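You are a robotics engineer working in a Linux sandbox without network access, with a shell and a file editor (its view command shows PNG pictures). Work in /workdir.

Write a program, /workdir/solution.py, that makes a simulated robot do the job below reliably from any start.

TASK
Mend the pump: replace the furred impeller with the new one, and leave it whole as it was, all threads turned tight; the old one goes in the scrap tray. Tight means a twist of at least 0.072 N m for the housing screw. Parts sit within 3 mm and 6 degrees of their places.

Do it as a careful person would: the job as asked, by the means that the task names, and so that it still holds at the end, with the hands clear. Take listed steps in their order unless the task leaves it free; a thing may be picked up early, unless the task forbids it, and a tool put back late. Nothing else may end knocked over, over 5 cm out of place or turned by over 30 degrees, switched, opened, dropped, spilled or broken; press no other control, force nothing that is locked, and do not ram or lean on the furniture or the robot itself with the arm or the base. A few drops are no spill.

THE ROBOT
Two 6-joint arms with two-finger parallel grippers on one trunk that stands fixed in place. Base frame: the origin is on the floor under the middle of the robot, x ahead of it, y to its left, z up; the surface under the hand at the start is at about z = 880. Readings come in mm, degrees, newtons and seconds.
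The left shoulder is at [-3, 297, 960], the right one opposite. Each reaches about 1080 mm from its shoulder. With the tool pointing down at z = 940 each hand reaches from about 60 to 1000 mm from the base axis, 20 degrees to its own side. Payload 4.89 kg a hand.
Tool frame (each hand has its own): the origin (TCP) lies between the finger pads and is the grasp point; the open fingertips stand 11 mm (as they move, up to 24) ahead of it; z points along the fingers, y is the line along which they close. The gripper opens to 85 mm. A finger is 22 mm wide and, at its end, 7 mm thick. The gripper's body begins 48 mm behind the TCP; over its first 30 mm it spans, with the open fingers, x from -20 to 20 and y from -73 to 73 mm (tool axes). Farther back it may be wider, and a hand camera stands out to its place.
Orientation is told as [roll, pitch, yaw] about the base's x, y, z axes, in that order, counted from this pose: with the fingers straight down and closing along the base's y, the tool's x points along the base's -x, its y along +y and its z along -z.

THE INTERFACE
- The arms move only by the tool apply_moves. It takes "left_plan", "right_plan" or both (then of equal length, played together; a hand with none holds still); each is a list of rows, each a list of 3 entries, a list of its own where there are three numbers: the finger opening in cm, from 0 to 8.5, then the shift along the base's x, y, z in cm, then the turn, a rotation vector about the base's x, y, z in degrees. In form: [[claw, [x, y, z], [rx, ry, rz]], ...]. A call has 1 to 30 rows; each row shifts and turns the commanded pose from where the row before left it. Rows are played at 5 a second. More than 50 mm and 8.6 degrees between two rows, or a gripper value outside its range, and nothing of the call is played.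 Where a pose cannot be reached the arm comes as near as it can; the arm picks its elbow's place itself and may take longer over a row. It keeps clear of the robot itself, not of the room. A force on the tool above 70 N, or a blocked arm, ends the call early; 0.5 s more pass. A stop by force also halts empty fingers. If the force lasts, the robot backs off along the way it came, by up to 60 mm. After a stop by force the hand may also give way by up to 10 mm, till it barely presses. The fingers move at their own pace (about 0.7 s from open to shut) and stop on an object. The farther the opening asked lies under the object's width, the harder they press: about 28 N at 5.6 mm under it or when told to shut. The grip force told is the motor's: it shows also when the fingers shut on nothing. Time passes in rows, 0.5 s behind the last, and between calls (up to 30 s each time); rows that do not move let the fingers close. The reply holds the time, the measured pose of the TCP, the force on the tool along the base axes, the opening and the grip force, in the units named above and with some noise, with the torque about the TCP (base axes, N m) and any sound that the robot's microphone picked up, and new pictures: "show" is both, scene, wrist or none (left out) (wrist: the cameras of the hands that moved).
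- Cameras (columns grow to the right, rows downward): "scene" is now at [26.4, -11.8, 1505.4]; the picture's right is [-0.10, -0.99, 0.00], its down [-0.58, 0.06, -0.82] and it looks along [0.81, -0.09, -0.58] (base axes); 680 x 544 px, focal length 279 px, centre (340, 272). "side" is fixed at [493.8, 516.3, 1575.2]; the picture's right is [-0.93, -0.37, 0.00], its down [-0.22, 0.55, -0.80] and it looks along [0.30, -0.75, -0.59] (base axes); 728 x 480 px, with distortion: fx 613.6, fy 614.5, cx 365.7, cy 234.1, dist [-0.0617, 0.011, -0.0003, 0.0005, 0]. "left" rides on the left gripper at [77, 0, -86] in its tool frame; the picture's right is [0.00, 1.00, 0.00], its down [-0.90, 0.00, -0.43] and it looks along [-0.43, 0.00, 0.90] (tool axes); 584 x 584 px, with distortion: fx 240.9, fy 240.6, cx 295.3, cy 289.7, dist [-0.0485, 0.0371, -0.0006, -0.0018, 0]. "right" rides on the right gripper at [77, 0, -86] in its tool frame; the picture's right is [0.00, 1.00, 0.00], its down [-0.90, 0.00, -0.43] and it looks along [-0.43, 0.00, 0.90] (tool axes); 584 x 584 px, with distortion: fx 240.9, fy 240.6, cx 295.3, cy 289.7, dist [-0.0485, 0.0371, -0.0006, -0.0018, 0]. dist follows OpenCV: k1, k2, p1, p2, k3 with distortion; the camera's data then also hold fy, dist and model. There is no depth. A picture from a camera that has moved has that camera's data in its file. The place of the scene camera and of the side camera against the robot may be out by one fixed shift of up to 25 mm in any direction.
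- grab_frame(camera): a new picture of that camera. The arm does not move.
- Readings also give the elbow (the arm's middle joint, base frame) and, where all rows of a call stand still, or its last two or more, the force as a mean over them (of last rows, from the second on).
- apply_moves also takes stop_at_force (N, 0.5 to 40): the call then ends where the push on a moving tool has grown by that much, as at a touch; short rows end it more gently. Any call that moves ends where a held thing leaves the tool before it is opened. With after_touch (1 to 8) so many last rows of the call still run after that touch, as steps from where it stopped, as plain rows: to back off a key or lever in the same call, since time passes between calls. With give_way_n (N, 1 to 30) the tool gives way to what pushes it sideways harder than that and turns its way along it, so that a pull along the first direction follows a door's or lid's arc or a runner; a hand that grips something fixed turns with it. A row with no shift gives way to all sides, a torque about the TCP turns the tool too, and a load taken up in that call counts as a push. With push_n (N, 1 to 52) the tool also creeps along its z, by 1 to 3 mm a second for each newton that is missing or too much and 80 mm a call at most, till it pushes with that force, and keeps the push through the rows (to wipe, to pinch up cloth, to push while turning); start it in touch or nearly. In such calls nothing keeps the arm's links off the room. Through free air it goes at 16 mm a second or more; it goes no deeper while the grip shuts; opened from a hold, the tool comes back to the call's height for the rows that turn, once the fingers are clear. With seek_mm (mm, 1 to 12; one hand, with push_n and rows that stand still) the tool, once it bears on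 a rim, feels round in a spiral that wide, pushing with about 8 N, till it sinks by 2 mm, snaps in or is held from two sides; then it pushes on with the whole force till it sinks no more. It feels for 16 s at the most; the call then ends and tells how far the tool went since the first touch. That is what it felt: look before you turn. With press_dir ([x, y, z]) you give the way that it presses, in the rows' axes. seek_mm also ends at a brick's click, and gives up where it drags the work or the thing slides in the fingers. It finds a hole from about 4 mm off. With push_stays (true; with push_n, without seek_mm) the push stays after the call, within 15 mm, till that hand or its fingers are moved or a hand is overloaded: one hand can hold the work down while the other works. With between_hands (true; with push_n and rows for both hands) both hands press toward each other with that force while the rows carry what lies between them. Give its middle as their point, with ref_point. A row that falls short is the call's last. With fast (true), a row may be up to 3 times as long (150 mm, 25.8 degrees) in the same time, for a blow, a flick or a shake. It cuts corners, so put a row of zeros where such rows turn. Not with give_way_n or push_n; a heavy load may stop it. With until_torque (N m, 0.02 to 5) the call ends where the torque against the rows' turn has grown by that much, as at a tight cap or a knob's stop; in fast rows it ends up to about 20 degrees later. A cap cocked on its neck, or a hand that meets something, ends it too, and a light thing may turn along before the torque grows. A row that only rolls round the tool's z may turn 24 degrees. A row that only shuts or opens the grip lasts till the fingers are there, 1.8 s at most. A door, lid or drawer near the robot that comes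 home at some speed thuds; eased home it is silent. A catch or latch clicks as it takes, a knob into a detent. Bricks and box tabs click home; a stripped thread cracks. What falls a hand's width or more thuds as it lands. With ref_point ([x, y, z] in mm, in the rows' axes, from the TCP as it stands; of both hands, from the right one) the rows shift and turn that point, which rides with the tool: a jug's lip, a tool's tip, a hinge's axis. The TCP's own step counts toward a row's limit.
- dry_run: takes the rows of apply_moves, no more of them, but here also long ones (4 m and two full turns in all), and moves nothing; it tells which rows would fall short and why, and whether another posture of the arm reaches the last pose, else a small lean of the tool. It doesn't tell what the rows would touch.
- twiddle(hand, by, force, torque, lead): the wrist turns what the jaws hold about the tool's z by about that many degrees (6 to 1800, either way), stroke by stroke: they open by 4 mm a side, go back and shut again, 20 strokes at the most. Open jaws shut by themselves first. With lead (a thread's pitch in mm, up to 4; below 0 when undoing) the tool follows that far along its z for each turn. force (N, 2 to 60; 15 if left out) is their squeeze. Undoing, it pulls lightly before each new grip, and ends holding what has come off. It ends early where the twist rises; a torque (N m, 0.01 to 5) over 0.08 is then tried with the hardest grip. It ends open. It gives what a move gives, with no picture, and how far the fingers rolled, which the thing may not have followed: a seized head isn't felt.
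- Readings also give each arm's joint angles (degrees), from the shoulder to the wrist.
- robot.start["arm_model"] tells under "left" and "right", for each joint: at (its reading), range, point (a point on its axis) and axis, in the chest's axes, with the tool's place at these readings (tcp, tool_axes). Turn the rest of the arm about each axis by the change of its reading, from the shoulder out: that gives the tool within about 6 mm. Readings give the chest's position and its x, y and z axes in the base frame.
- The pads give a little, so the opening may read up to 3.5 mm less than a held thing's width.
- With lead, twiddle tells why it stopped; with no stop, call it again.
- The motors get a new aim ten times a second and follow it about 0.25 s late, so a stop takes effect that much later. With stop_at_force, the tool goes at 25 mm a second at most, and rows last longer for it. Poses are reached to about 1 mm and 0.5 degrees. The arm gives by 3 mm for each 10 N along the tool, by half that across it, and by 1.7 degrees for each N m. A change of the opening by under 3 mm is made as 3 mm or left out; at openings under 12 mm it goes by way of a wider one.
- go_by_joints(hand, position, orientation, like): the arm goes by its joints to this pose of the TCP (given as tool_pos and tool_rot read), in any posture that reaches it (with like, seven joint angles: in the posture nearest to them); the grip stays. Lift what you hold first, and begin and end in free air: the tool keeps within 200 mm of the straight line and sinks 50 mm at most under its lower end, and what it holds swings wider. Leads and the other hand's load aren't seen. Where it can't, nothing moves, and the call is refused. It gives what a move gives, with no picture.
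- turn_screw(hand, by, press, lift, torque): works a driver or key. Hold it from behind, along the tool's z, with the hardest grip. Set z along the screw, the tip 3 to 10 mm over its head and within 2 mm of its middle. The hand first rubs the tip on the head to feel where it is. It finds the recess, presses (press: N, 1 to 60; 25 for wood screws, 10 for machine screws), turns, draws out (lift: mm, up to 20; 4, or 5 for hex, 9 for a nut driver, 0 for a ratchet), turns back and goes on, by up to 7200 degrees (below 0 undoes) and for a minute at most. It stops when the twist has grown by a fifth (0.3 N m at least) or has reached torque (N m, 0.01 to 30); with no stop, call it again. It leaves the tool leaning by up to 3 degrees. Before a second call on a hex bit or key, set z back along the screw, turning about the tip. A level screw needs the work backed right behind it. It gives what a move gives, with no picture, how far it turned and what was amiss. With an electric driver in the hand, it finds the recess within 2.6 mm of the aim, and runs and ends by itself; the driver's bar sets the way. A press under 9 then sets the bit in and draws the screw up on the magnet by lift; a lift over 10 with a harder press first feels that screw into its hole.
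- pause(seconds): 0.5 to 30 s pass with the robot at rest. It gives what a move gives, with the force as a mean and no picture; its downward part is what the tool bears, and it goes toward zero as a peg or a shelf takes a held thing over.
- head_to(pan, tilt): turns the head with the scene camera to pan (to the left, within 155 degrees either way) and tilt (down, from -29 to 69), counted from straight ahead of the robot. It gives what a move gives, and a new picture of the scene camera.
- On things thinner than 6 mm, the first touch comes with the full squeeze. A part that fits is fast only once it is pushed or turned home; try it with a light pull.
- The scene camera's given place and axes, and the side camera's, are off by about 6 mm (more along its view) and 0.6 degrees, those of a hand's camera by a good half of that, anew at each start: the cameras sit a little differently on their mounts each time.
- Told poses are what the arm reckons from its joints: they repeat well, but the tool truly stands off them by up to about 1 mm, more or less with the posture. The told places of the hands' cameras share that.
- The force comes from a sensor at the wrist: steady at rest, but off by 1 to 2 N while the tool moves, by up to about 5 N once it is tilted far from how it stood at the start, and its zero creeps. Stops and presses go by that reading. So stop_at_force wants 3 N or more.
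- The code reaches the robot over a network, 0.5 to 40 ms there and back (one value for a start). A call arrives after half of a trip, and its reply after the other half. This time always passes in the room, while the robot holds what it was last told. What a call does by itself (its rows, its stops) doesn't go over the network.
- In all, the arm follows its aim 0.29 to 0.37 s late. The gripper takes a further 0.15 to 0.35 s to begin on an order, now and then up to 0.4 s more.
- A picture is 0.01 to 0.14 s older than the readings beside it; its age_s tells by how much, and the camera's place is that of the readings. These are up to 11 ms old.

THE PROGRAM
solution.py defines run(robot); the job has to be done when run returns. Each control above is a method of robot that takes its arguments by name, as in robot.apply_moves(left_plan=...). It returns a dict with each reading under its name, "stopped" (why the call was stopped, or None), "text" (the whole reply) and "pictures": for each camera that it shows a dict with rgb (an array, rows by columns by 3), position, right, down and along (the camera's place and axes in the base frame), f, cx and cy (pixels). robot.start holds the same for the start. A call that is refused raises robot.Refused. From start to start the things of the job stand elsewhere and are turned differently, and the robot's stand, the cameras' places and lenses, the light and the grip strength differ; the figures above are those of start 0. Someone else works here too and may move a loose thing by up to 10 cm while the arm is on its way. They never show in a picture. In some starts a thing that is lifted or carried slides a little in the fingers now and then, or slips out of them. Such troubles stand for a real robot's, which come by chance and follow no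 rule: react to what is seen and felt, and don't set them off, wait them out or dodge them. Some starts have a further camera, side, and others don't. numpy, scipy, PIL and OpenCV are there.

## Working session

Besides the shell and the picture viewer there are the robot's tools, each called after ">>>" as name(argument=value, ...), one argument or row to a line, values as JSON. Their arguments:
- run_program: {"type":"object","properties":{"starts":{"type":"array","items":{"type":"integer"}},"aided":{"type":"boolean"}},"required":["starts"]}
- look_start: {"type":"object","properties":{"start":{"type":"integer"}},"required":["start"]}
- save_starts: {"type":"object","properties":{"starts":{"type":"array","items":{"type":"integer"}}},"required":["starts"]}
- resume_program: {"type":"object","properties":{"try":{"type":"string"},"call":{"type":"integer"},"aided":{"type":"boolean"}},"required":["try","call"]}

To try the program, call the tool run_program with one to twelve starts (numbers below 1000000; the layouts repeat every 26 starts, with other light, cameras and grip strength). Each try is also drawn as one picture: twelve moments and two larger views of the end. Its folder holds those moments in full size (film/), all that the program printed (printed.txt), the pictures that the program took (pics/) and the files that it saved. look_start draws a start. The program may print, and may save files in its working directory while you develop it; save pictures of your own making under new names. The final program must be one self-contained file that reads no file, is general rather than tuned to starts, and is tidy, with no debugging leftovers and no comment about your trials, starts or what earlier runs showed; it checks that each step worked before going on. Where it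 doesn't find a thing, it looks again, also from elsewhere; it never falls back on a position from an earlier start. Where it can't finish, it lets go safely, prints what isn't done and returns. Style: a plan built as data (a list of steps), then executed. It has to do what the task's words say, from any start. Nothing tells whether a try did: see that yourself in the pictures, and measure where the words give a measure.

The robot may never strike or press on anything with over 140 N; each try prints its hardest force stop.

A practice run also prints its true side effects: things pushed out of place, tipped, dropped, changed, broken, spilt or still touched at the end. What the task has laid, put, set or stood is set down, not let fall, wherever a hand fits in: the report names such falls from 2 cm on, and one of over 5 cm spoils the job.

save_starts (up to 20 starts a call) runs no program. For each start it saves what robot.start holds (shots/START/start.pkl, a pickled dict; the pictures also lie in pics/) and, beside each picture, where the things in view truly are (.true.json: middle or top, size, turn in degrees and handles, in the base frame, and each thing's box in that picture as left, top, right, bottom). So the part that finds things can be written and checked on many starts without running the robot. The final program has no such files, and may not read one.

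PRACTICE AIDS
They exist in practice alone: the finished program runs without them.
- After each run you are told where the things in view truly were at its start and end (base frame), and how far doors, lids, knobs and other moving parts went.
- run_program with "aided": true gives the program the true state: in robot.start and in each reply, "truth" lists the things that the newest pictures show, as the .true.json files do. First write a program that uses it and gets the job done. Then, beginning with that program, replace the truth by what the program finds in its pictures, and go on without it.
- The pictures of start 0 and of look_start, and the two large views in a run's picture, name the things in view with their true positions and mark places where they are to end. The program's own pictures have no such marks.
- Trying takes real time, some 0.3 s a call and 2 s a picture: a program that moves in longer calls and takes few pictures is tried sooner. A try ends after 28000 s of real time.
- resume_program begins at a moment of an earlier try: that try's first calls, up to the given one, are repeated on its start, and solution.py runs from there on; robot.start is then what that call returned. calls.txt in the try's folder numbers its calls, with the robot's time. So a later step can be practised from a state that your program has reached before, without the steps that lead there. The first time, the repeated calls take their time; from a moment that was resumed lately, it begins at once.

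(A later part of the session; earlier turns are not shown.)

```bash
cd /workdir && cat src/60_screws.py; cat dev/dbg.py; cat dev/mk.sh
```

```text
# ---------------------------------------------------------------------------
# The screwdriver and the screws
# ---------------------------------------------------------------------------

# Where along the driver it is gripped. From behind, the handle's end rests on the gripper's palm.
ON_COLLAR, ON_GRIP, FROM_BEHIND = 86.0, 42.0, 49.3
WIDTHS = {ON_COLLAR: 27.0, ON_GRIP: 31.5, FROM_BEHIND: 31.0}
ROUND_HANDLE = 46.0  # the opening that passes round the handle
LEFT_ROLL = -60.0  # of the left hand's grip against the right one's, when the driver passes between them
OVER_SCREW, FREE_SCREW, TIGHT_SCREW = 21.0, 12.0, 6.8  # heights of the tip over the motor's face
ROUND_BOWL = ((0, 72, 0), (50, 62, 8), (74, 20, 12))  # the tip's way from one side to the back: x, y, lean
STROKE, PRESS, LIFT = 280.0, 3.3, 6.3
MOST_STROKES = 24
TIGHT = 0.14  # N m


def driver_grip(driver, along, like, depth=6.0):
    """The tool's pose on the driver, near the axes like: from behind, or across it with the camera toward the tip."""
    if along == FROM_BEHIND:
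        return Pose(driver(Z * along), swing(like[:, 2], driver.R[:, 2]) @ like)
    return backed(Pose(driver(Z * along), swing(like[:, 0], driver.R[:, 2]) @ like), depth)


def across(direction, like):
    """Tool axes with x along the direction, and z as near to like as that leaves it."""
    y = unit(np.cross(like, direction))
    return np.array([direction, y, np.cross(direction, y)]).T


class Screwing(Bench):
    def __init__(self, robot):
        super().__init__(robot)
        self.along = None  # where the driver is gripped now
        self.grip_in_doubt = False
        self.driver_home = None
        self.screw = self.recess = None  # the screw in work, and the height of the recess in its head

    @property
    def holder(self):
        return next((hand for hand in (self.left, self.right) if hand.load is self.driver), None)

    def nearer_hand(self, point):
        return self.right if point[1] < 60 else self.left

    def grip_for_pick(self, hand):
        """Where along it and at what pose the hand can grip the loose driver; None if it cannot."""
        driver, along = self.driver.pose, ON_GRIP if hand is self.main else ON_COLLAR
        obstacles, axis = self.obstacles(self.driver), driver.R[:, 2]
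        best = across(axis, -Z if axis[2] > -0.7 else turn(Z * hand.arm.bearing(driver.p)) @ X)
        for margin, roll in product(MARGINS, sorted(range(-60, 61, 15), key=abs)):
            tool = driver_grip(driver, along, turn(axis * roll) @ best, 12.5)
            if tool.R[2, 2] < 0.15 and fits_in(tool, WIDTHS[along], ROUND_HANDLE, obstacles, margin) \
                    and hand.arm.reaches(tool, tool.shifted(Z * 20), backed(tool, 30)):
                return along, tool
        return None

    def pick_driver(self):
        hand = self.nearer_hand(self.driver.pose(self.driver.middle))
        self.park(self.other(hand))
        far = self.locate(self.driver, hand)
        if not self.grip_for_pick(hand):
            self.park(hand)
            hand = self.other(hand)
        if not self.grip_for_pick(hand):
            raise Trouble("no hand can get at the screwdriver")
        along, tool = self.grip_for_pick(hand)
        near = hand.look(*self.way_over(hand, hand.arm.drawn_in(backed(tool, 80))), claw=ROUND_HANDLE)
        self.confirm(self.driver, [far, near])
        tr(self.readings, 'screwdriver')  #D
        self.driver_home = self.driver_home or self.driver.pose
        tool = driver_grip(self.driver.pose, along, tool.R, 12.5)
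        hand.settle(backed(tool, 40))
        if hand.feel(tool.p - hand.aim.p, 8) and norm(hand.pose.p - tool.p) > 6:
            raise Trouble("the fingers met something on their way to the screwdriver")
        hand.grip(WIDTHS[along])
        hand.take_up(self.driver, self.driver.pose)
        self.along = along
        hand.move(hand.aim.shifted(Z * 20), pace=SLOW)
        rise = self.pump.p[2] + INLET_TOP + 40 - min(hand.aim(hand.held(end))[2] for end in (0 * TIP, TIP))
        hand.move(hand.arm.drawn_in(hand.aim.shifted(Z * rise)), pace=CARRY)

    def carry_driver(self, goal):
        """Take the held driver to a pose of the hand, over the pump if that is in the way."""
        hand = self.holder
        poses, over = (hand.aim, goal), []
        sides = [(pose.p - self.pump.p)[1] for pose in poses]
        if max(sides) > -55 and min(sides) < 55:
            for pose in poses:
                rise = self.pump.p[2] + INLET_TOP + 40 - min(pose(hand.held(end))[2] for end in (0 * TIP, TIP))
                over += [hand.arm.drawn_in(pose.shifted(Z * rise))] if rise > 2 else []
        hand.move(*over, goal, pace=CARRY)

    def measure_driver(self):
        """See how the driver sits in the hand: held across, with both hands' cameras."""
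        hand = self.holder
        if self.along == FROM_BEHIND:
            return hand.follow_load(hand.look())
        views = [hand.look(), self.other(hand).look()]
        best, most = None, 0.6 * SEEN
        for change in sorted(product(range(-16, 17, 8), range(-25, 26, 5)), key=norm):
            pads = Pose(Z * PADS).nudged(np.r_[change[0] * X, change[1] * Y]) @ Pose(-Z * PADS)
            pose, share = fit_pose(views, driver_shape, hand.pose @ pads @ hand.held, vec(4, 4, 4, 3, 3, 0),
                                   (8, 6, 4, 3, 2, 1.5))
            if share > most + 0.05:
                best, most = pose, share
            if most > SEEN - norm(change) / 150:
                break
        if not best:
            raise Trouble("the screwdriver is not to be made out in the hand")
        before = hand.held  #D
        hand.take_up(self.driver, best)
        log('held', hand.name, hand.held.p, hand.held(TIP), 'moved', hand.held(TIP) - before(TIP), most)  #D

    def show_driver(self, along):
        """Hold the driver out to the other hand, low over the board; gives that hand's pose to grip it there."""
        giver, taker, side = self.holder, self.other(self.holder), self.helper.side
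        if FROM_BEHIND in (along, self.along):
            axes = {self.helper: pointing(unit(vec(0, -side, -1)), -90 * side),
                    self.main: pointing(unit(vec(0, side, -1)), 0)}
            place = self.pump.p + vec(-20, 135 * side, 78)
        else:
            axes = {hand: turn(X * -60 * hand.side) @ DOWN for hand in (giver, taker)}
            place = self.pump.p + vec(-20, 135 * side, 130)
        if self.along == FROM_BEHIND:
            self.round_bowl(side)
        giving = Pose(place - axes[giver] @ giver.held(Z * ON_COLLAR), axes[giver])
        if angle_between(giver.aim.R[:, 2], giving.R[:, 2]) > 10 or norm(giver.aim.p - giving.p) > 30:
            self.park(taker)
        self.carry_driver(giving)
        waiting = backed(driver_grip(giving @ giver.held, along, axes[taker]), 105 if along == FROM_BEHIND else 75)
        if along == FROM_BEHIND:
            waiting = waiting.turned(turn(waiting.R[:, 1] * -30), place)
        taker.move(backed(waiting, 75), waiting, claw=54, rest=1)
        self.measure_driver()
        return driver_grip(giver.pose @ giver.held, along, axes[taker])

    def hand_over(self, along, roll=0.0):
        """The other hand takes the driver. A hand behind it rolls, so that it grips the handle's two flats
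        and so that the driver comes back to the board the same way up."""
        giver, taker = self.holder, self.other(self.holder)
        goal = self.show_driver(along)
        driver = giver.pose @ giver.held
        closing = heading(driver.R.T @ goal.R[:, 1])
        if along == FROM_BEHIND:
            goal = backed(goal.turned(turn(driver.R[:, 2] * wrap(90 - closing, 180)), driver.p), 5)
        elif self.along == FROM_BEHIND:
            giver.move(giver.aim.turned(turn(driver.R[:, 2] * wrap(closing - roll, 180)), driver.p), rest=1)
        log('closing', closing)  #D
        taker.settle(backed(goal, 60))
        if taker.feel(goal.p - taker.aim.p, 8, SLOW):
            raise Trouble("the hand met something on its way to the screwdriver")
        if along == FROM_BEHIND and not taker.feel(goal.R[:, 2] * 11, 3.5, 2.0):
            raise Trouble("the palm has not met the screwdriver")
        taker.grip(WIDTHS[along])
        driver, retreat = giver.pose @ giver.held, 105 if self.along == FROM_BEHIND else 75
        giver.release(54)
        taker.take_up(self.driver, driver)
        log('taken', taker.held.p, taker.held(TIP))  #D
        if along == FROM_BEHIND:
            taker.held.p[2] = -FROM_BEHIND
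        self.along, self.grip_in_doubt = along, False
        giver.move(backed(giver.aim, retreat), pace=15)
        giver.move(backed(giver.aim, 70))

    def ready_driver(self):
        """Get the driver into the main hand, from behind."""
        if not self.holder:
            self.pick_driver()
        if self.holder is self.main and (self.along != FROM_BEHIND or self.grip_in_doubt):
            self.hand_over(ON_COLLAR)
        if self.holder is self.helper:
            self.hand_over(FROM_BEHIND)
        self.park(self.helper)

    def driver_is_home(self):
        return not self.holder and all(norm((self.driver.pose(end) - self.driver_home(end))[:2]) < 25
                                       for end in (0 * TIP, TIP))

    def stow_driver(self):
        """Free the main hand: the driver waits in the left hand, low over the table, or goes back to its place."""
        if self.holder and self.along == FROM_BEHIND:
            self.hand_over(ON_COLLAR)
        if self.holder is self.helper is self.left:
            self.carry_driver(Pose(self.board(vec(-10, 500, 90)), pointing(-Z, -90)))
        else:
            self.return_driver()
            self.park(self.helper)

    def return_driver(self):
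        if self.driver_is_home():
            return
        if not self.holder:
            self.pick_driver()
        if self.along == FROM_BEHIND:
            self.hand_over(ON_COLLAR, LEFT_ROLL if self.helper is self.left else 0.0)
        if self.holder is self.left:
            self.hand_over(ON_GRIP if self.along == ON_COLLAR else ON_COLLAR)
        hand, home = self.right, self.driver_home
        self.park(self.left)
        roll = heading(home.R.T @ -Z) - heading(hand.held.R[2])
        down = home.nudged(vec(0, 0, 0, 0, 0, roll)) @ hand.held.inverse()
        log('roll', roll)  #D
        self.carry_driver(hand.arm.drawn_in(down.shifted(vec(0, -20, 90))))
        hand.move(down.shifted(Z * 20), pace=15)
        if not hand.feel(-Z * 32, 4, 2.5):
            raise Trouble("the screwdriver has not met the board")
        self.driver.pose = home
        hand.release(ROUND_HANDLE)
        hand.move(backed(hand.aim, 45), pace=SLOW)
        self.locate(self.driver, hand)
        if not self.driver_is_home():
            raise Trouble("the screwdriver has not stayed in its place")

    def driver_at(self, point, least_lean=0.0):
        """The main hand's pose that has the tip at a point of the pump's frame, as upright as the arm reaches."""
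        hand, tip = self.main, self.pump(point)
        for lean in np.arange(least_lean, least_lean + 14, 0.25):
            axes = pointing(leaning(hand.arm.bearing(tip), lean)[:, 2], 0)
            pose = Pose(tip - axes @ hand.held(TIP), axes)
            if hand.arm.reaches(pose):
                return pose
        raise Trouble("the screw is out of reach")

    def round_bowl(self, side):
        """Bring the driver to that side of the pump, going round the back, away from the table's edge."""
        if self.tip()[1] * side < 0:
            way = [(x, -y * side, lean) for x, y, lean in ROUND_BOWL]
            way += [(x, y * side, lean) for x, y, lean in ROUND_BOWL[::-1]]
            self.main.move(*(self.driver_at(vec(x, y, OVER_SCREW + 10), lean) for x, y, lean in way), pace=20)

    def tip(self):
        """The driver's tip in the pump's frame."""
        return self.pump.inverse()(self.main.pose(self.main.held(TIP)))

    def at_tip(self, steps, **options):
        return self.main.about(self.main.held(TIP), steps, **options)

    def tip_to(self, height):
        """Rows that take the aim for the tip to that height."""
        rise = self.pump.p[2] + height - self.main.aim(self.main.held(TIP))[2]
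        return [(Z * rise / 2, np.zeros(3))] * 2 + [STILL]

    def rolls(self, angle, most=23.5):
        """Rows that roll the driver. Round a tip that is off the tool's axis they must be shorter."""
        most = min(most, math.degrees(1.8 / max(1.0, norm(self.main.held(TIP)[:2]))))
        count = math.ceil(abs(angle) / max(most, 8.0))
        return [(np.zeros(3), self.main.aim.R[:, 2] * angle / max(1, count))] * count

    def centre_tip(self, rows):
        """Play the rows, see how the driver sits and where the pump has shifted, and centre the tip over the screw."""
        hand = self.main
        self.at_tip(rows + [STILL] * 2, show="wrist")
        view = hand.view()
        hand.follow_load(view)
        pump, share = fit_pose([view], housing_shape, self.pump, vec(1, 1, 0, 0, 0, 0.5))
        log('      pump', pump.p - self.pump.p, pump.yaw, share, 'tip', self.main.held(TIP))  #D
        if share > SEEN:
            self.housing.pose = self.pump = pump
        if abs(hand.held(Z * (FROM_BEHIND + PADS))[0]) > 6.5:
            raise Trouble("the screwdriver has slid too far in the grip")
        for _ in range(3):
            miss = self.pump.R @ (self.screw - self.tip()) * vec(1, 1, 0)
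            if norm(miss) < 0.6:
                break
            self.at_tip([(miss, np.zeros(3))] + [STILL] * 2)

    def press_tip(self):
        """Press the tip into the screw, feeling for it first if its height is not known."""
        if not self.recess:
            if not self.main.feel(-Z * (self.tip()[2] - 2), 3.5, pace=2.0):
                raise Trouble("the screwdriver's tip has not met the screw")
            log('contact', self.tip())  #D
            self.recess = self.tip()[2] - 1.2
        self.at_tip(self.tip_to(self.recess - PRESS))

    def straighten(self):
        """Turn a driver that has slid askew back between the pads, by moving the hand while the screw holds the tip."""
        hand = self.main
        self.press_tip()
        off = hand.held(TIP)[0]
        slack = hand.aim.R[:, 0] * math.copysign(2.0, off)
        hand.play([((hand.aim.R[:, 0] * off + slack) / 3, np.zeros(3))] * 3 + [STILL, (-slack, np.zeros(3))])
        st(hand, 'straightened')  #D
        pivot = turn(Y * -math.degrees(off / (hand.held(TIP)[2] - PADS)))
        hand.held = hand.seen = hand.held.turned(pivot, Z * PADS)

    def wind_back(self, way):
        """Lift the tip, roll back to where a stroke begins, and stand the driver straight over the screw."""
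        hand = self.main
        lift = self.tip_to(self.recess + LIFT) if self.recess else self.tip_to(OVER_SCREW)
        self.centre_tip(lift + self.rolls(hand.side * hand.wrist - way * STROKE / 2))
        for _ in range(3):
            if abs(hand.held(TIP)[0]) < 3.5:
                return
            self.straighten()
            self.centre_tip(self.tip_to(self.recess + LIFT))
        raise Trouble("the screwdriver does not sit straight in the hand")

    def stroke(self, rows, **options):
        """Press the tip into the screw and roll; tells whether a torque has ended the stroke.
        The recess's height is forgotten if the tip is not in it."""
        hand = self.main
        zero = hand.force[2]
        self.press_tip()
        stopped = self.at_tip(rows, **options)
        log('  stroke', self.readings['t'], self.tip() - self.screw, hand.force, hand.twist, hand.opening)  #D
        seated = norm((self.tip() - self.screw)[:2]) < 3 and (stopped or hand.force[2] - zero > 2.5)
        self.recess = self.tip()[2] if seated else None
        return bool(stopped)

    @contextmanager
    def at_screw(self, side):
        """Bring the driver over the screw on that side, and lift it off afterwards."""
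        hand = self.main
        self.ready_driver()
        self.screw, self.recess = SCREWS[0] * side, None
        self.round_bowl(side)
        beside = vec(0, ROUND_BOWL[0][1] * side, OVER_SCREW + 10)
        try:
            hand.move(self.driver_at(beside), self.driver_at(self.screw + Z * OVER_SCREW), pace=20)
            self.centre_tip([])
            yield
        finally:
            if hand.load:
                self.at_tip(self.tip_to(OVER_SCREW) + self.rolls(hand.yaw_of(hand.aim)) + [STILL])
                hand.aim = hand.pose
                hand.move(self.driver_at(beside), pace=20)
            tr(self.robot.grab_frame(camera='scene'), 'housing screw')  #D

    def undo(self, side):
        """Turn a screw out till it rises no more; it stays standing in the housing's flange."""
        heights = []
        with self.at_screw(side):
            for _ in range(MOST_STROKES):
                self.wind_back(-1)
                self.stroke(self.rolls(-STROKE))
                heights += [self.recess] if self.recess else []
                idle = sum(height > heights[-1] - 0.45 for height in heights[:-1])
                if idle >= 2 and heights[-1] > FREE_SCREW - 1.5:
                    log('heights', np.array(heights))  #D
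                    return
                if idle >= 5:
                    break
            log('heights', np.array(heights))  #D
            raise Trouble("the screw does not come up")

    def is_tight(self, zero):
        """Turn on in small steps and feel whether the screw resists enough."""
        self.press_tip()
        for _ in range(10):
            self.at_tip(self.rolls(4) + [STILL] * 3)
            log('   twist', self.main.twist - zero, self.tip(), self.main.force, self.main.opening)  #D
            if self.main.twist - zero > TIGHT:
                return True
        return False

    def tighten(self, side):
        with self.at_screw(side):
            for _ in range(MOST_STROKES):
                self.wind_back(1)
                zero = self.main.twist
                far = self.recess and self.recess > TIGHT_SCREW + 1.5
                stopped = self.stroke(self.rolls(STROKE, 23.5 if far else 10), until_torque=0.07)
                if stopped and self.recess and self.is_tight(zero):
                    if self.tip()[2] > TIGHT_SCREW + 2:
                        raise Trouble("the screw jams before it is home")
                    return
            raise Trouble("the screw does not come tight")
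import builtins, pickle
np.set_printoptions(suppress=True, linewidth=200)
_log = open('log.txt', 'w')
def log(*a):
    builtins.print(*[np.round(x, 2) if isinstance(x, (np.ndarray, float)) else x for x in a], file=_log, flush=True)
def st(h, tag=''):
    l = h.readings; n = h.name
    log(tag, 't', l['t'], n, l[n + '_tool_pos'], l[n + '_tool_rot'], 'F', l[n + '_wrist_force'], 'T', l[n + '_wrist_torque'], 'op', l[n + '_opening'], l[n + '_grip_force'], 'J', l[n + '_joint angles'][3], l[n + '_joint angles'][6], l.get('stopped') or '')
_n = [0]
def save(h, tag=None):
    _n[0] += 1
    d = dict(h.readings['pictures'][h.name]); d['reading'] = {k: v for k, v in h.readings.items() if k not in ('pictures', 'arm_model', 'text')}
    d['hand'] = h.name; d['mount'] = h.mount.copy()
    log('  pic', _n[0], h.name)
    pickle.dump(d, open(f'{tag or "v%03d" % _n[0]}.pkl', 'wb'))
def tr(o, *names):
    for t in o.get('truth') or []:
        if any(n in t['name'] for n in names): log('    T', t['name'], t.get('centre'), t.get('yaw'), t.get('tilt'), t.get('foot_top_z'))
def truth(o, name): return [x for x in o['truth'] if x['name'] == name]
def extra(o):
    keys = ('left_', 'right_', 'chest', 'head', 't:')
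    log('    X', ' | '.join(l for l in o['text'].split('\n') if not l.startswith(keys)))
def dump(job, tag='state'):
    things = {id(v): k for k, v in job.__dict__.items() if isinstance(v, Thing)}
    def enc(v):
        if isinstance(v, Hand): return ('attr', v.name)
        if isinstance(v, Thing): return ('attr', things[id(v)])
        if isinstance(v, Pose): return ('pose', v.p.tolist(), v.R.tolist())
        if isinstance(v, np.ndarray): return ('arr', v.tolist())
        if isinstance(v, dict): return ('dict', {k: enc(x) for k, x in v.items()})
        if isinstance(v, list): return ('list', [enc(x) for x in v])
        if isinstance(v, np.floating): return ('raw', float(v))
        return ('raw', v)
    d = {k: enc(v) for k, v in job.__dict__.items() if k not in ('robot', 'readings', 'left', 'right', 'overview') and not isinstance(v, Thing)}
    d['_things'] = {k: enc(getattr(job, k).pose) for k in things.values()}
    d['_hands'] = {h.name: {k: enc(v) for k, v in h.__dict__.items() if k not in ('robot', 'readings', 'arm', 'name')} for h in (job.left, job.right)}
    d['_start'] = {k: job.readings[k] for k in ('arm_model', 'chest position', 'chest axes')}
    d['_t'] = job.readings['t']
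    open(tag + '.txt', 'w').write(repr(d))
def restore(robot, d):
    class R: pass
    r = R(); r.start = dict(d['_start']); r.start.update({k: v for k, v in robot.pause(seconds=0.5).items() if k not in d['_start']})
    job = Job(r); job.robot = job.left.robot = job.right.robot = robot
    def dec(v):
        if v[0] == 'attr': return getattr(job, v[1])
        if v[0] == 'pose': return Pose(v[1], np.array(v[2]))
        if v[0] == 'arr': return np.array(v[1])
        if v[0] == 'dict': return {k: dec(x) for k, x in v[1].items()}
        if v[0] == 'list': return [dec(x) for x in v[1]]
        return v[1]
    for k, v in d.items():
        if k[0] != '_': setattr(job, k, dec(v))
    for k, v in d['_things'].items(): getattr(job, k).pose = dec(v)
    for n, attrs in d['_hands'].items():
        for k, v in attrs.items(): setattr(getattr(job, n), k, dec(v))
    return job
#!/bin/bash
# builds an experiment: library + debug helpers + stdin
cd /workdir; cat src/[1-8]*.py dev/dbg.py - > solution.py; python3 -c "import ast;ast.parse(open('solution.py').read())"; date
```

```bash
cd /workdir && ls runs | tail -30; python3 dev/brief.py 021_start16 520 640 2>/dev/null | cut -c1-260; cat dev/t21.py; cat dev/core.py
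```

```text
013_start1
013_start22
013_start4
013_start9
014_start22
015_start1
015_start22
015_start4
015_start9
016_start9
017_start9
018_start0
018_start1
018_start21
018_start3
018_start4
018_start9
019_start4
020_start0
020_start1
020_start11
020_start16
020_start2
020_start21
020_start3
020_start4
020_start7
020_start9
021_start16
021_start4
 left [0.26 -0.55 -0.2]
 p65 plate [795.74 30.15 954.73] 0.13 0.54
 p65 SEAT strainer [-0.12 -0.54 1.11] -0.38 0.2 0.8
 STEP fit the housing t 544.5
 grip for housing 5 0 8.0
 p67 T housing screw [658.0, 138.0, 888.0] 44.0 0 [880.0, 896.0]
 p67 T housing screw [657.0, 42.0, 888.0] 128.0 0 [880.0, 896.0]
grip 559.7 left op 31.7 21.7
 p69 in hand housing jump 1.03 [0.02 -0.08 -0.08] pad -0.01 0.8
 p69 T housing screw [796.0, 78.0, 1023.0] 44.0 0 [1015.0, 1031.0]
 p69 T housing screw [795.0, -19.0, 1023.0] 140.0 0 [1015.0, 1031.0]
 p69 reckoned [795.48 29.79 1020.33]
 left [0.12 0.43 2.9]
STOP left 587.0 stopped in row 2 (left hand): it sank and bears again, or is held from two sides; the commanded pose is now the me
 left [0.41 0.48 -1.85]
 p71 SEAT housing [-0.51 1.02 0.01] -0.39 0.18 0.8
 p71 T housing screw [800.0, -20.0, 964.0] 147.0 0 [956.0, 972.0]
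 STEP tighten the first screw t 596.6
grip 612.4 right op 27.3 21.6
 p75 held right [-85.02 0.71 12.29] [119.44 0.1 16.37] moved [1.11 -0.13 2.54] 0.66
grip 634.7 left op 28.9 22.0
 p75 taken [0.82 -1.14 -47.76] [-0.57 0.07 156.73]
    |p76 j1.1 pad-0.1 s0.74 tip -0.8 1.1
    |p77 j0.5 pad-0.1 s0.66 tip -0.8 1.1
import core,re,sys,glob
from core import *
core.log=lambda *a: None
def nums(s): return [np.array(a.replace(',',' ').split(),float) for a in re.findall(r'\[([^]]*)\]',s)]
class R: pass
r=R(); r.start=load('/workdir/shots/0/start'); job=Job(r)
parts={p.name:p for p in (job.housing,job.strainer,job.old,job.new)}
def cases(run):
    pic=None; last=None; first=None; L=open(f'/workdir/runs/{run}/log.txt').read().split('\n')
    for i,l in enumerate(L):
        w=l.split()
        if not w: continue
        if w[0]=='pic':
            pic=int(w[1])
            if first=='next': first=pic
        elif w[0]=='fit': last=l
        elif w[0]=='grip' and w[1]=='t': first='next'; fitl=last
        elif w[0]=='in' and 'screwdriver' not in l and first:
            name=l.split('hand ')[1].split(' jump')[0]; a=fitl.split(']')[1].split()
            if abs(float(a[1]))<3: yield parts[name],upright(nums(fitl)[0],float(a[0])),first,pic
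            first=None
def sight(part,view,guess,reaches,spread=None):
    pads=Pose(Z*12); tool=tool_of(view,view.hand); start=view.pose.inverse()@tool
    held=lambda x: pads.nudged(x)@pads.inverse()@guess
    x,(sh,)=fit([(view,view.past_grippers(part.shape,tool@guess),lambda x:start@held(x))],part.slide if spread is None else spread,reaches); return held(x),sh
WIDE=(8,6,4,3,2,1.5)
if __name__=='__main__':
  for run in sys.argv[1:]:
    for part,pose,a,b in cases(run):
        va,vb=rv(run,a),rv(run,b); held=tool_of(va,va.hand).inverse()@pose
        s0,h0=sight(part,va,held,(3,2,1.5)); n,hn=sight(part,vb,s0,(2,1.5)); w,hw=sight(part,vb,s0,WIDE)
        print(run[4:],part.name[:6],a,b,'first',(s0.p-held.p).round(1),round(h0,2),'narrow',(n.p-s0.p).round(1),round(hn,2),'wide',(w.p-s0.p).round(1),round(hw,2))
import glob, pickle, os
from PIL import Image, ImageDraw
for _f in sorted(glob.glob('/workdir/src/*.py')): exec(compile(open(_f).read(), _f, 'exec'))
from cam import zoom, mont
def load(p): return pickle.load(open(p if p.endswith('.pkl') else p+'.pkl','rb'))
def overlay(view, items, k=3, box=None, reach=1.5):
    """items: (shape, pose)"""
    allp=[]; data=[]
    for shape,pose in items:
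        seen=view.pose.inverse()@pose; s=view.past_grippers(shape,pose)(seen.inverse().p)
        px,n=in_picture(view,seen,s); g,_,f=find_edges(view,seen,s,reach); data.append((px,g,f)); allp.append(px[view.inside(px)])
    if box is None:
        a=np.vstack(allp); lo=np.maximum(a.min(0)-12,0).astype(int); hi=np.minimum(a.max(0)+12,view.rgb.shape[1::-1]).astype(int); box=(*lo,*hi)
    if k>20: k=max(1,int(k/max(box[2]-box[0],box[3]-box[1])))
    im=np.array(zoom(view.rgb,box,k,0))
    for px,g,f in data:
        for a,b,c in zip(px,g,f):
            q=np.int32((a-box[:2]+.5)*k*16)
            cv2.circle(im,tuple(q),20,(0,255,0) if c and norm(a-b)<.8 else (255,0,255),-1,cv2.LINE_AA,4)
    return im
def hv(path,h,mount=np.zeros(6)):
    p=load(path); return View(p,np.array(p['reading'][h+'_tool_pos']),mount)
def sv(s,h,mount=np.zeros(6)):
    d=load(f'/workdir/shots/{s}/start'); return View(d['pictures'][h],np.array(d[h+'_tool_pos']) if h in('left','right') else None,mount)
def rv(run,i):
    p=load(f'/workdir/runs/{run}/v{i:03d}'); h=p['hand']; v=View(p,np.array(p['reading'][h+'_tool_pos']),p['mount']); v.reading=p['reading']; v.hand=h; v.grippers=[(tool_of(v,n),v.reading[n+'_opening']) for n in ('left','right')]
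    return v
def tool_of(v,h):
    r=v.reading; return Pose(r[h+'_tool_pos'],Rotation.from_euler('xyz',r[h+'_tool_rot'],degrees=True).as_matrix()@DOWN)
np.set_printoptions(suppress=True,linewidth=200)
def log(*a): print(*[np.round(x, 2) if isinstance(x, (np.ndarray, float)) else x for x in a])
```

```bash
cd /workdir && grep -n "" runs/021_start16/calls.txt | awk -F'[ :]+' '{print}' | sed -n '200,330p' | cut -c1-200 | grep -n -E "5[5-9][0-9]\.|60[0-9]\." | head -40
```

```text
45:244:244 550.8 s apply_moves
46:245:245 552.1 s apply_moves
47:246:246 553.4 s apply_moves
48:247:247 554.6 s apply_moves
49:248:248 556.8 s apply_moves
50:249:249 558.8 s apply_moves
51:250:250 559.7 s apply_moves
52:251:251 560.5 s apply_moves
53:252:252 565.5 s apply_moves
54:253:253 569.0 s apply_moves
55:254:254 570.2 s apply_moves
56:255:255 571.5 s apply_moves
57:256:256 577.2 s apply_moves
58:257:257 587.0 s apply_moves
59:258:258 588.3 s apply_moves
60:259:259 589.9 s apply_moves
61:260:260 592.7 s apply_moves
62:261:261 596.6 s apply_moves
63:262:262 599.3 s apply_moves
64:263:263 602.1 s apply_moves
65:264:264 604.5 s apply_moves
66:265:265 605.9 s apply_moves
67:266:266 607.2 s apply_moves
68:267:267 609.8 s apply_moves
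```

```bash
cd /workdir && grep -n -A28 "STEP fit the housing" runs/021_start16/log.txt | cut -c1-330; cat runs/021_start16/step11.txt | head -c 3500
```

```text
292:STEP fit the housing t 544.5
293-  pic 66 left
294-      fit housing [657.38  89.59 878.24] -0.4 0.1 share 0.9 colour 1.0
295-grip for housing 5 0 8.0
296-  pic 67 left
297-      fit housing [657.47  89.68 878.73] -0.4 0.1 share 0.8 colour 1.0
298-      fit housing [657.47  89.76 878.73] -0.3 0.0 share 0.79 colour 1.0
299-    T pump housing [648.0, 90.0, 922.0] -91.0 0 [880.0, 964.0]
300-    T housing screw [658.0, 138.0, 888.0] 44.0 0 [880.0, 896.0]
301-    T housing screw [657.0, 42.0, 888.0] 128.0 0 [880.0, 896.0]
302-grip t 559.7 left [655.6, 90.8, 964.6] [-0.2, -4.9, -28.4] F [-0.1, 0.0, 0.6] T [0.1, 0.02, 0.03] op 31.7 21.7 J 86.5 -11.2 
303-  pic 68 left
304-  pic 69 left
305-      in hand housing jump 1.03 [ 0.02 -0.08 -0.08] pad -0.01 0.8
306-    T pump housing [786.0, 29.0, 1064.0] -91.0 0 [1022.0, 1106.0]
307-    T housing screw [796.0, 78.0, 1023.0] 44.0 0 [1015.0, 1031.0]
308-    T housing screw [795.0, -19.0, 1023.0] 140.0 0 [1015.0, 1031.0]
309-      reckoned [ 795.48   29.79 1020.33]
310-   STOP left 577.2 stopped in row 26 (left hand): the force on the tool changed by as much as was asked; the commanded pose now lies on the row's line, as far along as t
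311-put t 577.2 left [794.2, 31.7, 1043.5] [-0.3, -4.8, -27.8] F [-0.7, 1.0, -0.6] T [0.11, 0.03, 0.05] op 31.7 21.5 J 40.0 -9.5 stopped in row 26 (left hand): the force on the tool changed by as much as was asked; the commanded pose now lies on the row's line, as far along as the tool got
312-      left [0.12 0.43 2.9 ]
313-   STOP left 587.0 stopped in row 2 (left hand): it sank and bears again, or is held from two sides; the commanded pose is now the measured one
314-seek t 587.0 left [792.7, 31.5, 1038.7] [0.3, -5.8, -25.1] F [2.0, -0.1, 3.0] T [0.13, -0.01, 0.06] op 31.2 22.2 J 42.9 -6.5 stopped in row 2 (left hand): it sank and bears again, or is held from two sides; the commanded pose is now the measured one
315-    X left joints allow a turn about the tool's z of: [160.0, -180.0] | the left tool went since the first touch: [-0.8, -0.8, -2.8] | stopped in row 2 (left hand): it sank and bears again, or is held from two sides; the commanded pose is now the measured one
316-      left [ 0.41  0.48 -1.85]
317-  pic 70 left
318-  pic 71 left
319-      fit housing [795.22  31.16 954.74] -0.3 0.2 share 0.8 colour 1.0
320-SEAT housing [-0.51  1.02  0.01] -0.39 0.18 0.8
{'main': ('attr', 'left'), 'helper': ('attr', 'right'), 'board': ('pose', [794.514650809993, 30.452890844249985, 888.729143027599], [[0.9999992552892608, -0.0012204183396390743, 0.0], [0.0012204183396390743, 0.9999992552892608, 0.0], [0.0, 0.0, 1.0]]), 'pump': ('pose', [795.7399239245722, 30.149765430884276, 954.729143027599], [[0.9999973580953049, -0.0022986523031758416, 0.0], [0.0022986523031758416, 0.9999973580953049, 0.0], [0.0, 0.0, 1.0]]), 'headroom': ('raw', 14.0), 'along': ('raw', 86.0), 'grip_in_doubt': ('raw', False), 'driver_home': ('pose', [854.9463573281776, -44.06663306767103, 908.1234069894292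], [[0.9999827789275627, 0.00019141857129008206, -0.005865595216124827], [-0.005844494200455694, -0.05823418585894921, -0.9982858415728864], [-0.0005326686115221959, 0.9983029314573186, -0.05823206425908645]]), 'screw': ('arr', [0.0, 48.0, 0.0]), 'recess': ('raw', 11.877043534421546), '_things': {'housing': ('pose', [657.1882234102691, 89.55857219351861, 878.3304054032074], [[0.9999720713899071, 0.007451132238426429, 0.0005805760449795788], [-0.007451612369561908, 0.999971892502387, 0.0008292637023182782], [-0.0005743807729332474, -0.0008335667697739139, 0.9999994876264527]]), 'strainer': ('pose', [795.6250124987441, 29.608111440684556, 955.839454188935], [[0.9999892723079752, 0.00435115203506665, -0.0015883151243083018], [-0.004346140585616665, 0.9999856095046626, 0.003145130458103288], [0.0016019772084602563, -0.0031381936772878656, 0.9999937926854683]]), 'old': ('pose', [792.688946159964, 168.09589833726298, 892.8218621422848], [[0.9193418819257239, -0.3933414476688249, 0.009644152791236591], [0.3934114509252998, 0.9193367516312155, -0.006882396458680828], [-0.006159092312842309, 0.010121395455028229, 0.9999298090045743]]), 'new': ('pose', [795.1989340147342, 29.992631431840156, 955.4389036193129], [[0.9999909851986737, 0.003981340769761354, 0.0014759563205714748], [-0.003984304942226884, 0.9999900408777104, 0.0020108355283736078], [-0.0014679357998716117, -0.0020166980611534624, 0.9999968890418696]]), 'tray': ('pose', [792.901749273805, 168.36422825684107, 888.7733989890137], [[0.09589675392664415, -0.9953912592116599, 0.0002316707974221076], [0.9953912307085993, 0.0958968236816918, 0.0003115063119543202], [-0.0003322871537211575, 0.0002007306360211837, 0.9999999246462268]]), 'driver': ('pose', [850.9919247455595, -44.64810946676956, 908.1136859567929], [[0.999956351282339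, 0.000188366542682986, 0.0093413086961508], [0.009337035779934586, -0.056480928487457956, -0.9983600174686679], [0.0003395481636030561, 0.9984036604676688, -0.05648022195250595]])}, '_hands': {'left': {'side': ('raw', 1), 'aim': ('pose', [822.64692340597, 44.28990702714202, 1042.2650657612617], [[-0.8902428669918513, -0.4554861554099413, 1.5948262772609903e-18], [-0.4554861554099414, 0.8902428669918513, -7.240269766578629e-19], [-1.0234268954593911e-18, -1.8313546217876603e-18, -1.0000000000000002]]), 'claw': ('raw', 85.0), 'mount': ('arr', [-2.1739978175652426, 1.9667215450993067, -4.276698226293752, -0.08124363860978942, 0.29567055048770396, 0.13659999109026577]), 'load': ('raw', None), 'held': ('pose', [0.20032986070043535, 0.28343916809723907, 58.87033666795014], [[-0.9369269115480079, 0.3495253387339918, 2.168404344971009e-19], [0.34951682104804027, 0.9369040793000768, -0.0069812602979615525], [-0.0024401273704351806, -0.006540930649681842, -0.9999756307053949]]), 'seen': ('pose', [0.5112602192032694, 0.299382965988088, 57.7269294709498], [[-0.937073401863
```

```bash
cd /workdir && for r in runs/018* runs/020* runs/021*; do echo == $r; grep -A40 "STEP fit the housing" $r/log.txt | grep -E "^put|left \[|^seek|SEAT|T housing screw|  X " | cut -c1-230 | head -14; done
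```

```text
== runs/018_start0
== runs/018_start1
== runs/018_start21
== runs/018_start3
== runs/018_start4
== runs/018_start9
== runs/020_start0
    T housing screw [658.0, -72.0, 888.0] 75.0 0 [880.0, 896.0]
    T housing screw [658.0, -167.0, 888.0] 68.0 0 [880.0, 896.0]
    T housing screw [796.0, -73.0, 1023.0] 75.0 0 [1015.0, 1031.0]
    T housing screw [796.0, -169.0, 1023.0] 68.0 0 [1015.0, 1031.0]
put t 634.1 right [795.2, -120.0, 1039.4] [0.2, 0.2, 26.0] F [0.3, -0.3, 1.0] T [0.02, 0.05, 0.0] op 31.5 27.7 J 44.7 -13.6 stopped in row 27 (right hand): the force on the tool changed by as much as was asked; the commanded pose 
      left [-0.52  0.51 -0.1 ]
SEAT housing [-0.28  0.43  0.01] -0.05 0.07 0.84
    T housing screw [795.0, -72.0, 962.0] -105.0 0 [954.0, 970.0]
    T housing screw [796.0, -168.0, 962.0] 67.0 0 [954.0, 970.0]
held left [-85.6   -0.84   6.  ] [118.9   -0.     6.62] moved [0.03 0.49 0.91] 0.58
== runs/020_start1
    T housing screw [658.0, 132.0, 888.0] 44.0 0 [880.0, 896.0]
    T housing screw [658.0, 36.0, 888.0] 38.0 0 [880.0, 896.0]
grip t 651.5 left [654.1, 84.7, 964.6] [-0.2, -5.2, -29.6] F [0.0, -0.1, 1.1] T [0.05, 0.11, -0.02] op 31.7 28.9 J 86.4 -11.8 
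    T housing screw [796.0, 76.0, 1023.0] 39.0 0 [1015.0, 1031.0]
    T housing screw [796.0, -19.0, 1023.0] 37.0 0 [1015.0, 1031.0]
put t 669.9 left [792.9, 30.5, 1051.7] [-0.1, -5.3, -29.9] F [-0.7, -0.2, 0.0] T [0.08, -0.01, 0.04] op 31.7 28.5 J 39.7 -11.5 stopped in row 23 (left hand): the force on the tool changed by as much as was asked; the commanded pos
      left [-0.02 -0.29 11.11]
seek t 688.1 left [791.7, 30.0, 1038.9] [0.1, -5.6, -26.1] F [-1.2, 3.2, 7.0] T [-0.05, -0.05, 0.23] op 31.2 28.5 J 42.7 -7.5 
    X left joints allow a turn about the tool's z of: [160.0, -180.0] | the left tool went since the first touch: [-1.1, -0.6, -2.0]
      left [-0.61 -0.55 -1.68]
SEAT housing [-1.31 -0.82 -0.35] -0.18 0.21 0.9
    T housing screw [795.0, 77.0, 962.0] 52.0 0 [954.0, 970.0]
    T housing screw [795.0, -19.0, 962.0] 36.0 0 [954.0, 970.0]
grip t 720.8 left [653.4, 31.9, 1132.4] [-45.0, -0.4, 0.4] F [0.3, 1.0, -1.5] T [0.03, 0.12, -0.02] op 29.3 28.8 J 83.1 11.6 
== runs/020_start11
    T housing screw [709.0, -18.0, 888.0] 73.0 0 [880.0, 896.0]
    T housing screw [710.0, -114.0, 888.0] 67.0 0 [880.0, 896.0]
    T housing screw [844.0, -73.0, 1023.0] 73.0 0 [1015.0, 1031.0]
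    T housing screw [845.0, -169.0, 1023.0] 67.0 0 [1015.0, 1031.0]
put t 625.8 right [844.1, -120.8, 1041.5] [0.3, -4.8, 28.4] F [0.5, 0.3, -0.7] T [-0.04, 0.11, 0.05] op 31.6 28.9 J 36.9 -17.1 stopped in row 27 (right hand): the force on the tool changed by as much as was asked; the commanded po
      left [ 0.1  -0.01  0.1 ]
SEAT housing [ 0.05  0.03 -0.32] 0.11 0.14 0.91
    T housing screw [845.0, -72.0, 962.0] 74.0 0 [954.0, 970.0]
    T housing screw [845.0, -168.0, 962.0] 54.0 0 [954.0, 970.0]
held left [-86.09  -1.05   7.57] [118.41   0.11   8.37] moved [-0.03 -0.05 -0.24] 0.61
== runs/020_start16
    T housing screw [659.0, 128.0, 888.0] 134.0 0 [880.0, 896.0]
    T housing screw [659.0, 32.0, 888.0] 127.0 0 [880.0, 896.0]
grip t 994.5 left [657.8, 81.6, 963.5] [-0.1, -4.9, -29.6] F [-0.2, 0.0, 1.5] T [0.08, -0.03, -0.02] op 31.7 21.9 J 85.3 -11.6 
    T housing screw [796.0, 77.0, 1023.0] 134.0 0 [1015.0, 1031.0]
    T housing screw [796.0, -18.0, 1023.0] 127.0 0 [1015.0, 1031.0]
put t 1012.9 left [794.6, 30.3, 1050.2] [0.1, -5.2, -29.9] F [-1.2, 0.3, 1.3] T [0.16, -0.1, 0.06] op 31.7 21.7 J 39.3 -11.5 stopped in row 23 (left hand): the force on the tool changed by as much as was asked; the commanded pose 
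      left [ 0.81 -0.42 10.71]
seek t 1016.0 left [794.5, 30.8, 1039.0] [-0.5, -5.4, -29.8] F [-1.6, 0.0, 1.7] T [0.15, -0.1, 0.06] op 31.7 21.9 J 41.6 -11.6 stopped in row 2 (left hand): it sank and bears again, or is held from two sides; the commanded pose is
    X left joints allow a turn about the tool's z of: [160.0, -180.0] | the left tool went since the first touch: [0.3, 0.7, -10.8] | stopped in row 2 (left hand): it sank and bears again, or is held from two sides; the commanded 
      left [ 0.52 -0.84 -0.48]
SEAT housing [-0.27 -0.    0.29] -0.4 0.09 0.79
    T housing screw [795.0, -19.0, 962.0] 127.0 0 [954.0, 970.0]
grip t 1048.0 left [653.6, 32.9, 1133.1] [-43.8, 0.5, 0.2] F [-1.9, 2.7, -0.3] T [0.08, -0.13, 0.11] op 29.1 21.7 J 81.6 11.4 
held left [  0.46  -0.25 -48.36] [ -0.93  -2.39 156.12] moved [ 0.42 -0.19 -8.15] 0.44
== runs/020_start2
    T housing screw [659.0, -23.0, 888.0] 172.0 0 [880.0, 896.0]
    T housing screw [660.0, -118.0, 888.0] -160.0 0 [880.0, 896.0]
    T housing screw [795.0, -22.0, 1023.0] 172.0 0 [1015.0, 1031.0]
    T housing screw [796.0, -118.0, 1023.0] -161.0 0 [1015.0, 1031.0]
put t 1107.8 right [796.0, -69.9, 1043.7] [-0.1, 0.2, 29.3] F [1.0, 0.2, -3.6] T [-0.04, 0.11, 0.0] op 31.6 39.5 J 36.3 -13.3 stopped in row 25 (right hand): the force on the tool changed by as much as was asked; the commanded pos
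      left [ 0.15 -0.2   4.7 ]
seek t 1114.5 right [795.0, -71.7, 1039.4] [0.5, -0.6, 28.9] F [1.6, 2.9, 0.8] T [0.03, 0.18, 0.01] op 31.6 38.3 J 39.2 -13.2 stopped in row 2 (right hand): it sank and bears again, or is held from two sides; the commanded pose is
    X right joints allow a turn about the tool's z of: [180.0, -160.0] | the right tool went since the first touch: [-0.7, -1.7, 0.4] | stopped in row 2 (right hand): it sank and bears again, or is held from two sides; the command
      left [-0.24 -0.65  0.41]
SEAT housing [-0.7  -1.   -0.06] 0.8 0.07 0.89
    T housing screw [795.0, -22.0, 962.0] 142.0 0 [954.0, 970.0]
    T housing screw [796.0, -118.0, 962.0] -162.0 0 [954.0, 970.0]
held left [-86.75  -1.     9.22] [117.74   0.15   7.86] moved [ 0.18 -0.21  0.03] 0.57
== runs/020_start21
    T housing screw [658.0, -59.0, 888.0] 147.0 0 [880.0, 896.0]
    T housing screw [657.0, -155.0, 888.0] -14.0 0 [880.0, 896.0]
    T housing screw [796.0, 27.0, 1024.0] 147.0 0 [1016.0, 1032.0]
    T housing screw [795.0, -69.0, 1023.0] -14.0 0 [1015.0, 1031.0]
put t 1044.8 right [794.0, -21.4, 1040.7] [0.0, -5.1, 27.8] F [0.3, -0.7, 1.4] T [0.19, 0.02, 0.02] op 31.6 26.1 J 39.3 -8.7 stopped in row 27 (right hand): the force on the tool changed by as much as was asked; the commanded pose
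      left [ 0.21 -0.11  0.1 ]
SEAT housing [-0.01 -0.17 -0.23] 0.31 0.13 0.85
    T housing screw [795.0, 28.0, 962.0] 147.0 0 [954.0, 970.0]
    T housing screw [795.0, -68.0, 962.0] -13.0 0 [954.0, 970.0]
== runs/020_start3
    T housing screw [609.0, 128.0, 888.0] 47.0 0 [880.0, 896.0]
    T housing screw [608.0, 31.0, 888.0] 53.0 0 [880.0, 896.0]
grip t 594.7 left [608.5, 79.4, 963.3] [0.1, -0.2, -31.7] F [-0.4, 0.2, 0.5] T [-0.05, 0.0, 0.01] op 31.9 22.6 J 88.7 -11.8 
    T housing screw [746.0, 128.0, 1024.0] 47.0 0 [1016.0, 1032.0]
    T housing screw [746.0, 31.0, 1024.0] 53.0 0 [1016.0, 1032.0]
put t 614.0 left [746.2, 79.5, 1039.5] [0.3, -0.1, -31.7] F [0.1, 0.1, 1.6] T [0.03, -0.04, 0.01] op 31.9 23.4 J 53.9 -15.3 stopped in row 27 (left hand): the force on the tool changed by as much as was asked; the commanded pose n
      left [0.02 0.1  0.2 ]
SEAT housing [-0.15 -0.04  0.01] 0.46 0.01 0.91
    T housing screw [746.0, 128.0, 962.0] 70.0 0 [954.0, 970.0]
    T housing screw [746.0, 32.0, 962.0] 66.0 0 [954.0, 970.0]
grip t 644.1 left [607.1, 32.3, 1131.3] [-44.9, 0.3, 0.1] F [1.3, 2.1, 2.1] T [-0.01, 0.11, -0.13] op 29.3 22.6 J 90.2 12.0 
held left [ -0.44  -0.46 -40.13] [  0.37  -0.13 164.37] moved [0.07 0.68 0.34] 0.53
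== runs/020_start4
    T housing screw [710.0, -11.0, 888.0] -108.0 0 [880.0, 896.0]
    T housing screw [709.0, -107.0, 888.0] -112.0 0 [880.0, 896.0]
    T housing screw [847.0, -73.0, 1023.0] -108.0 0 [1015.0, 1031.0]
    T housing screw [846.0, -169.0, 1023.0] -112.0 0 [1015.0, 1031.0]
put t 1001.6 right [843.9, -121.0, 1040.2] [-0.1, -4.9, 28.7] F [0.9, -0.1, 0.2] T [-0.03, 0.11, 0.02] op 31.6 41.8 J 37.4 -17.3 stopped in row 27 (right hand): the force on the tool changed by as much as was asked; the commanded 
      left [-0.34  0.28  0.1 ]
SEAT housing [-0.93  0.14  0.13] 0.17 0.26 0.74
    T housing screw [846.0, -73.0, 962.0] -108.0 0 [954.0, 970.0]
    T housing screw [845.0, -169.0, 962.0] -111.0 0 [954.0, 970.0]
held left [-85.99  -0.78   5.75] [118.51   0.13   5.68] moved [-0.34 -0.48  0.1 ] 0.64
== runs/020_start7
    T housing screw [609.0, 188.0, 888.0] 48.0 0 [880.0, 896.0]
    T housing screw [609.0, 92.0, 888.0] 35.0 0 [880.0, 896.0]
grip t 635.1 left [609.5, 140.2, 963.2] [0.0, 0.1, -27.3] F [-0.8, 0.6, 0.7] T [-0.08, -0.15, 0.0] op 31.7 37.5 J 93.8 -12.9 
    T housing screw [745.0, 128.0, 1023.0] 49.0 0 [1015.0, 1031.0]
    T housing screw [747.0, 32.0, 1023.0] 36.0 0 [1015.0, 1031.0]
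put t 654.3 left [745.0, 80.6, 1039.1] [0.1, 0.5, -25.8] F [-0.6, 0.9, 0.7] T [-0.16, -0.16, 0.01] op 31.7 37.7 J 53.6 -9.5 stopped in row 28 (left hand): the force on the tool changed by as much as was asked; the commanded pose n
      left [-0.7   0.73 -0.1 ]
SEAT housing [-0.64  0.56  0.12] -0.04 0.12 0.75
    T housing screw [745.0, 128.0, 962.0] 49.0 0 [954.0, 970.0]
    T housing screw [746.0, 32.0, 962.0] 37.0 0 [954.0, 970.0]
grip t 683.5 left [605.2, 32.2, 1131.4] [-43.8, 0.1, 0.0] F [0.0, 0.1, 0.1] T [-0.08, 0.11, 0.07] op 32.4 37.8 J 90.0 12.2 
held left [  0.17  -0.12 -40.33] [  1.41  -1.27 164.17] moved [ 0.5  -0.04 -0.35] 0.53
== runs/020_start9
    T housing screw [659.0, 28.0, 888.0] 82.0 0 [880.0, 896.0]
    T housing screw [660.0, -68.0, 888.0] 75.0 0 [880.0, 896.0]
    T housing screw [794.0, 28.0, 1023.0] 81.0 0 [1015.0, 1031.0]
    T housing screw [794.0, -68.0, 1023.0] 74.0 0 [1015.0, 1031.0]
put t 739.5 right [793.6, -21.7, 1040.0] [-0.2, -4.6, 33.4] F [-0.3, 0.2, -0.2] T [-0.09, -0.09, -0.02] op 31.9 38.8 J 38.5 -14.4 stopped in row 27 (right hand): the force on the tool changed by as much as was asked; the commanded
      left [ 0.06 -0.41  0.1 ]
SEAT housing [-0.34  0.09  0.35] 0.5 0.22 0.73
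    T housing screw [795.0, 27.0, 962.0] 82.0 0 [954.0, 970.0]
    T housing screw [796.0, -69.0, 962.0] 74.0 0 [954.0, 970.0]
held left [-85.12  -1.33   5.82] [119.37   0.29   6.73] moved [-0.18  0.94  1.01] 0.57
== runs/021_start16
    T housing screw [658.0, 138.0, 888.0] 44.0 0 [880.0, 896.0]
    T housing screw [657.0, 42.0, 888.0] 128.0 0 [880.0, 896.0]
grip t 559.7 left [655.6, 90.8, 964.6] [-0.2, -4.9, -28.4] F [-0.1, 0.0, 0.6] T [0.1, 0.02, 0.03] op 31.7 21.7 J 86.5 -11.2 
    T housing screw [796.0, 78.0, 1023.0] 44.0 0 [1015.0, 1031.0]
    T housing screw [795.0, -19.0, 1023.0] 140.0 0 [1015.0, 1031.0]
put t 577.2 left [794.2, 31.7, 1043.5] [-0.3, -4.8, -27.8] F [-0.7, 1.0, -0.6] T [0.11, 0.03, 0.05] op 31.7 21.5 J 40.0 -9.5 stopped in row 26 (left hand): the force on the tool changed by as much as was asked; the commanded pose 
      left [0.12 0.43 2.9 ]
seek t 587.0 left [792.7, 31.5, 1038.7] [0.3, -5.8, -25.1] F [2.0, -0.1, 3.0] T [0.13, -0.01, 0.06] op 31.2 22.2 J 42.9 -6.5 stopped in row 2 (left hand): it sank and bears again, or is held from two sides; the commanded pose is n
    X left joints allow a turn about the tool's z of: [160.0, -180.0] | the left tool went since the first touch: [-0.8, -0.8, -2.8] | stopped in row 2 (left hand): it sank and bears again, or is held from two sides; the commanded
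      left [ 0.41  0.48 -1.85]
SEAT housing [-0.51  1.02  0.01] -0.39 0.18 0.8
    T housing screw [800.0, -20.0, 964.0] 147.0 0 [956.0, 972.0]
== runs/021_start4
    T housing screw [708.0, -14.0, 888.0] 74.0 0 [880.0, 896.0]
    T housing screw [709.0, -110.0, 888.0] 64.0 0 [880.0, 896.0]
    T housing screw [845.0, -73.0, 1023.0] 73.0 0 [1015.0, 1031.0]
    T housing screw [845.0, -168.0, 1023.0] 64.0 0 [1015.0, 1031.0]
put t 665.4 right [844.4, -121.4, 1040.7] [0.2, -4.5, 28.3] F [0.3, -0.6, 0.2] T [0.04, 0.03, 0.03] op 31.6 42.9 J 36.3 -17.0 stopped in row 27 (right hand): the force on the tool changed by as much as was asked; the commanded pos
      left [ 0.83 -0.48 -0.4 ]
SEAT housing [ 0.61 -0.45 -0.3 ] 0.52 0.08 0.82
    T housing screw [845.0, -72.0, 962.0] 107.0 0 [954.0, 970.0]
    T housing screw [846.0, -168.0, 962.0] 64.0 0 [954.0, 970.0]
held left [-86.98   0.12   6.38] [117.51   0.14   4.25] moved [-0.33  0.24 -1.27] 0.56
```

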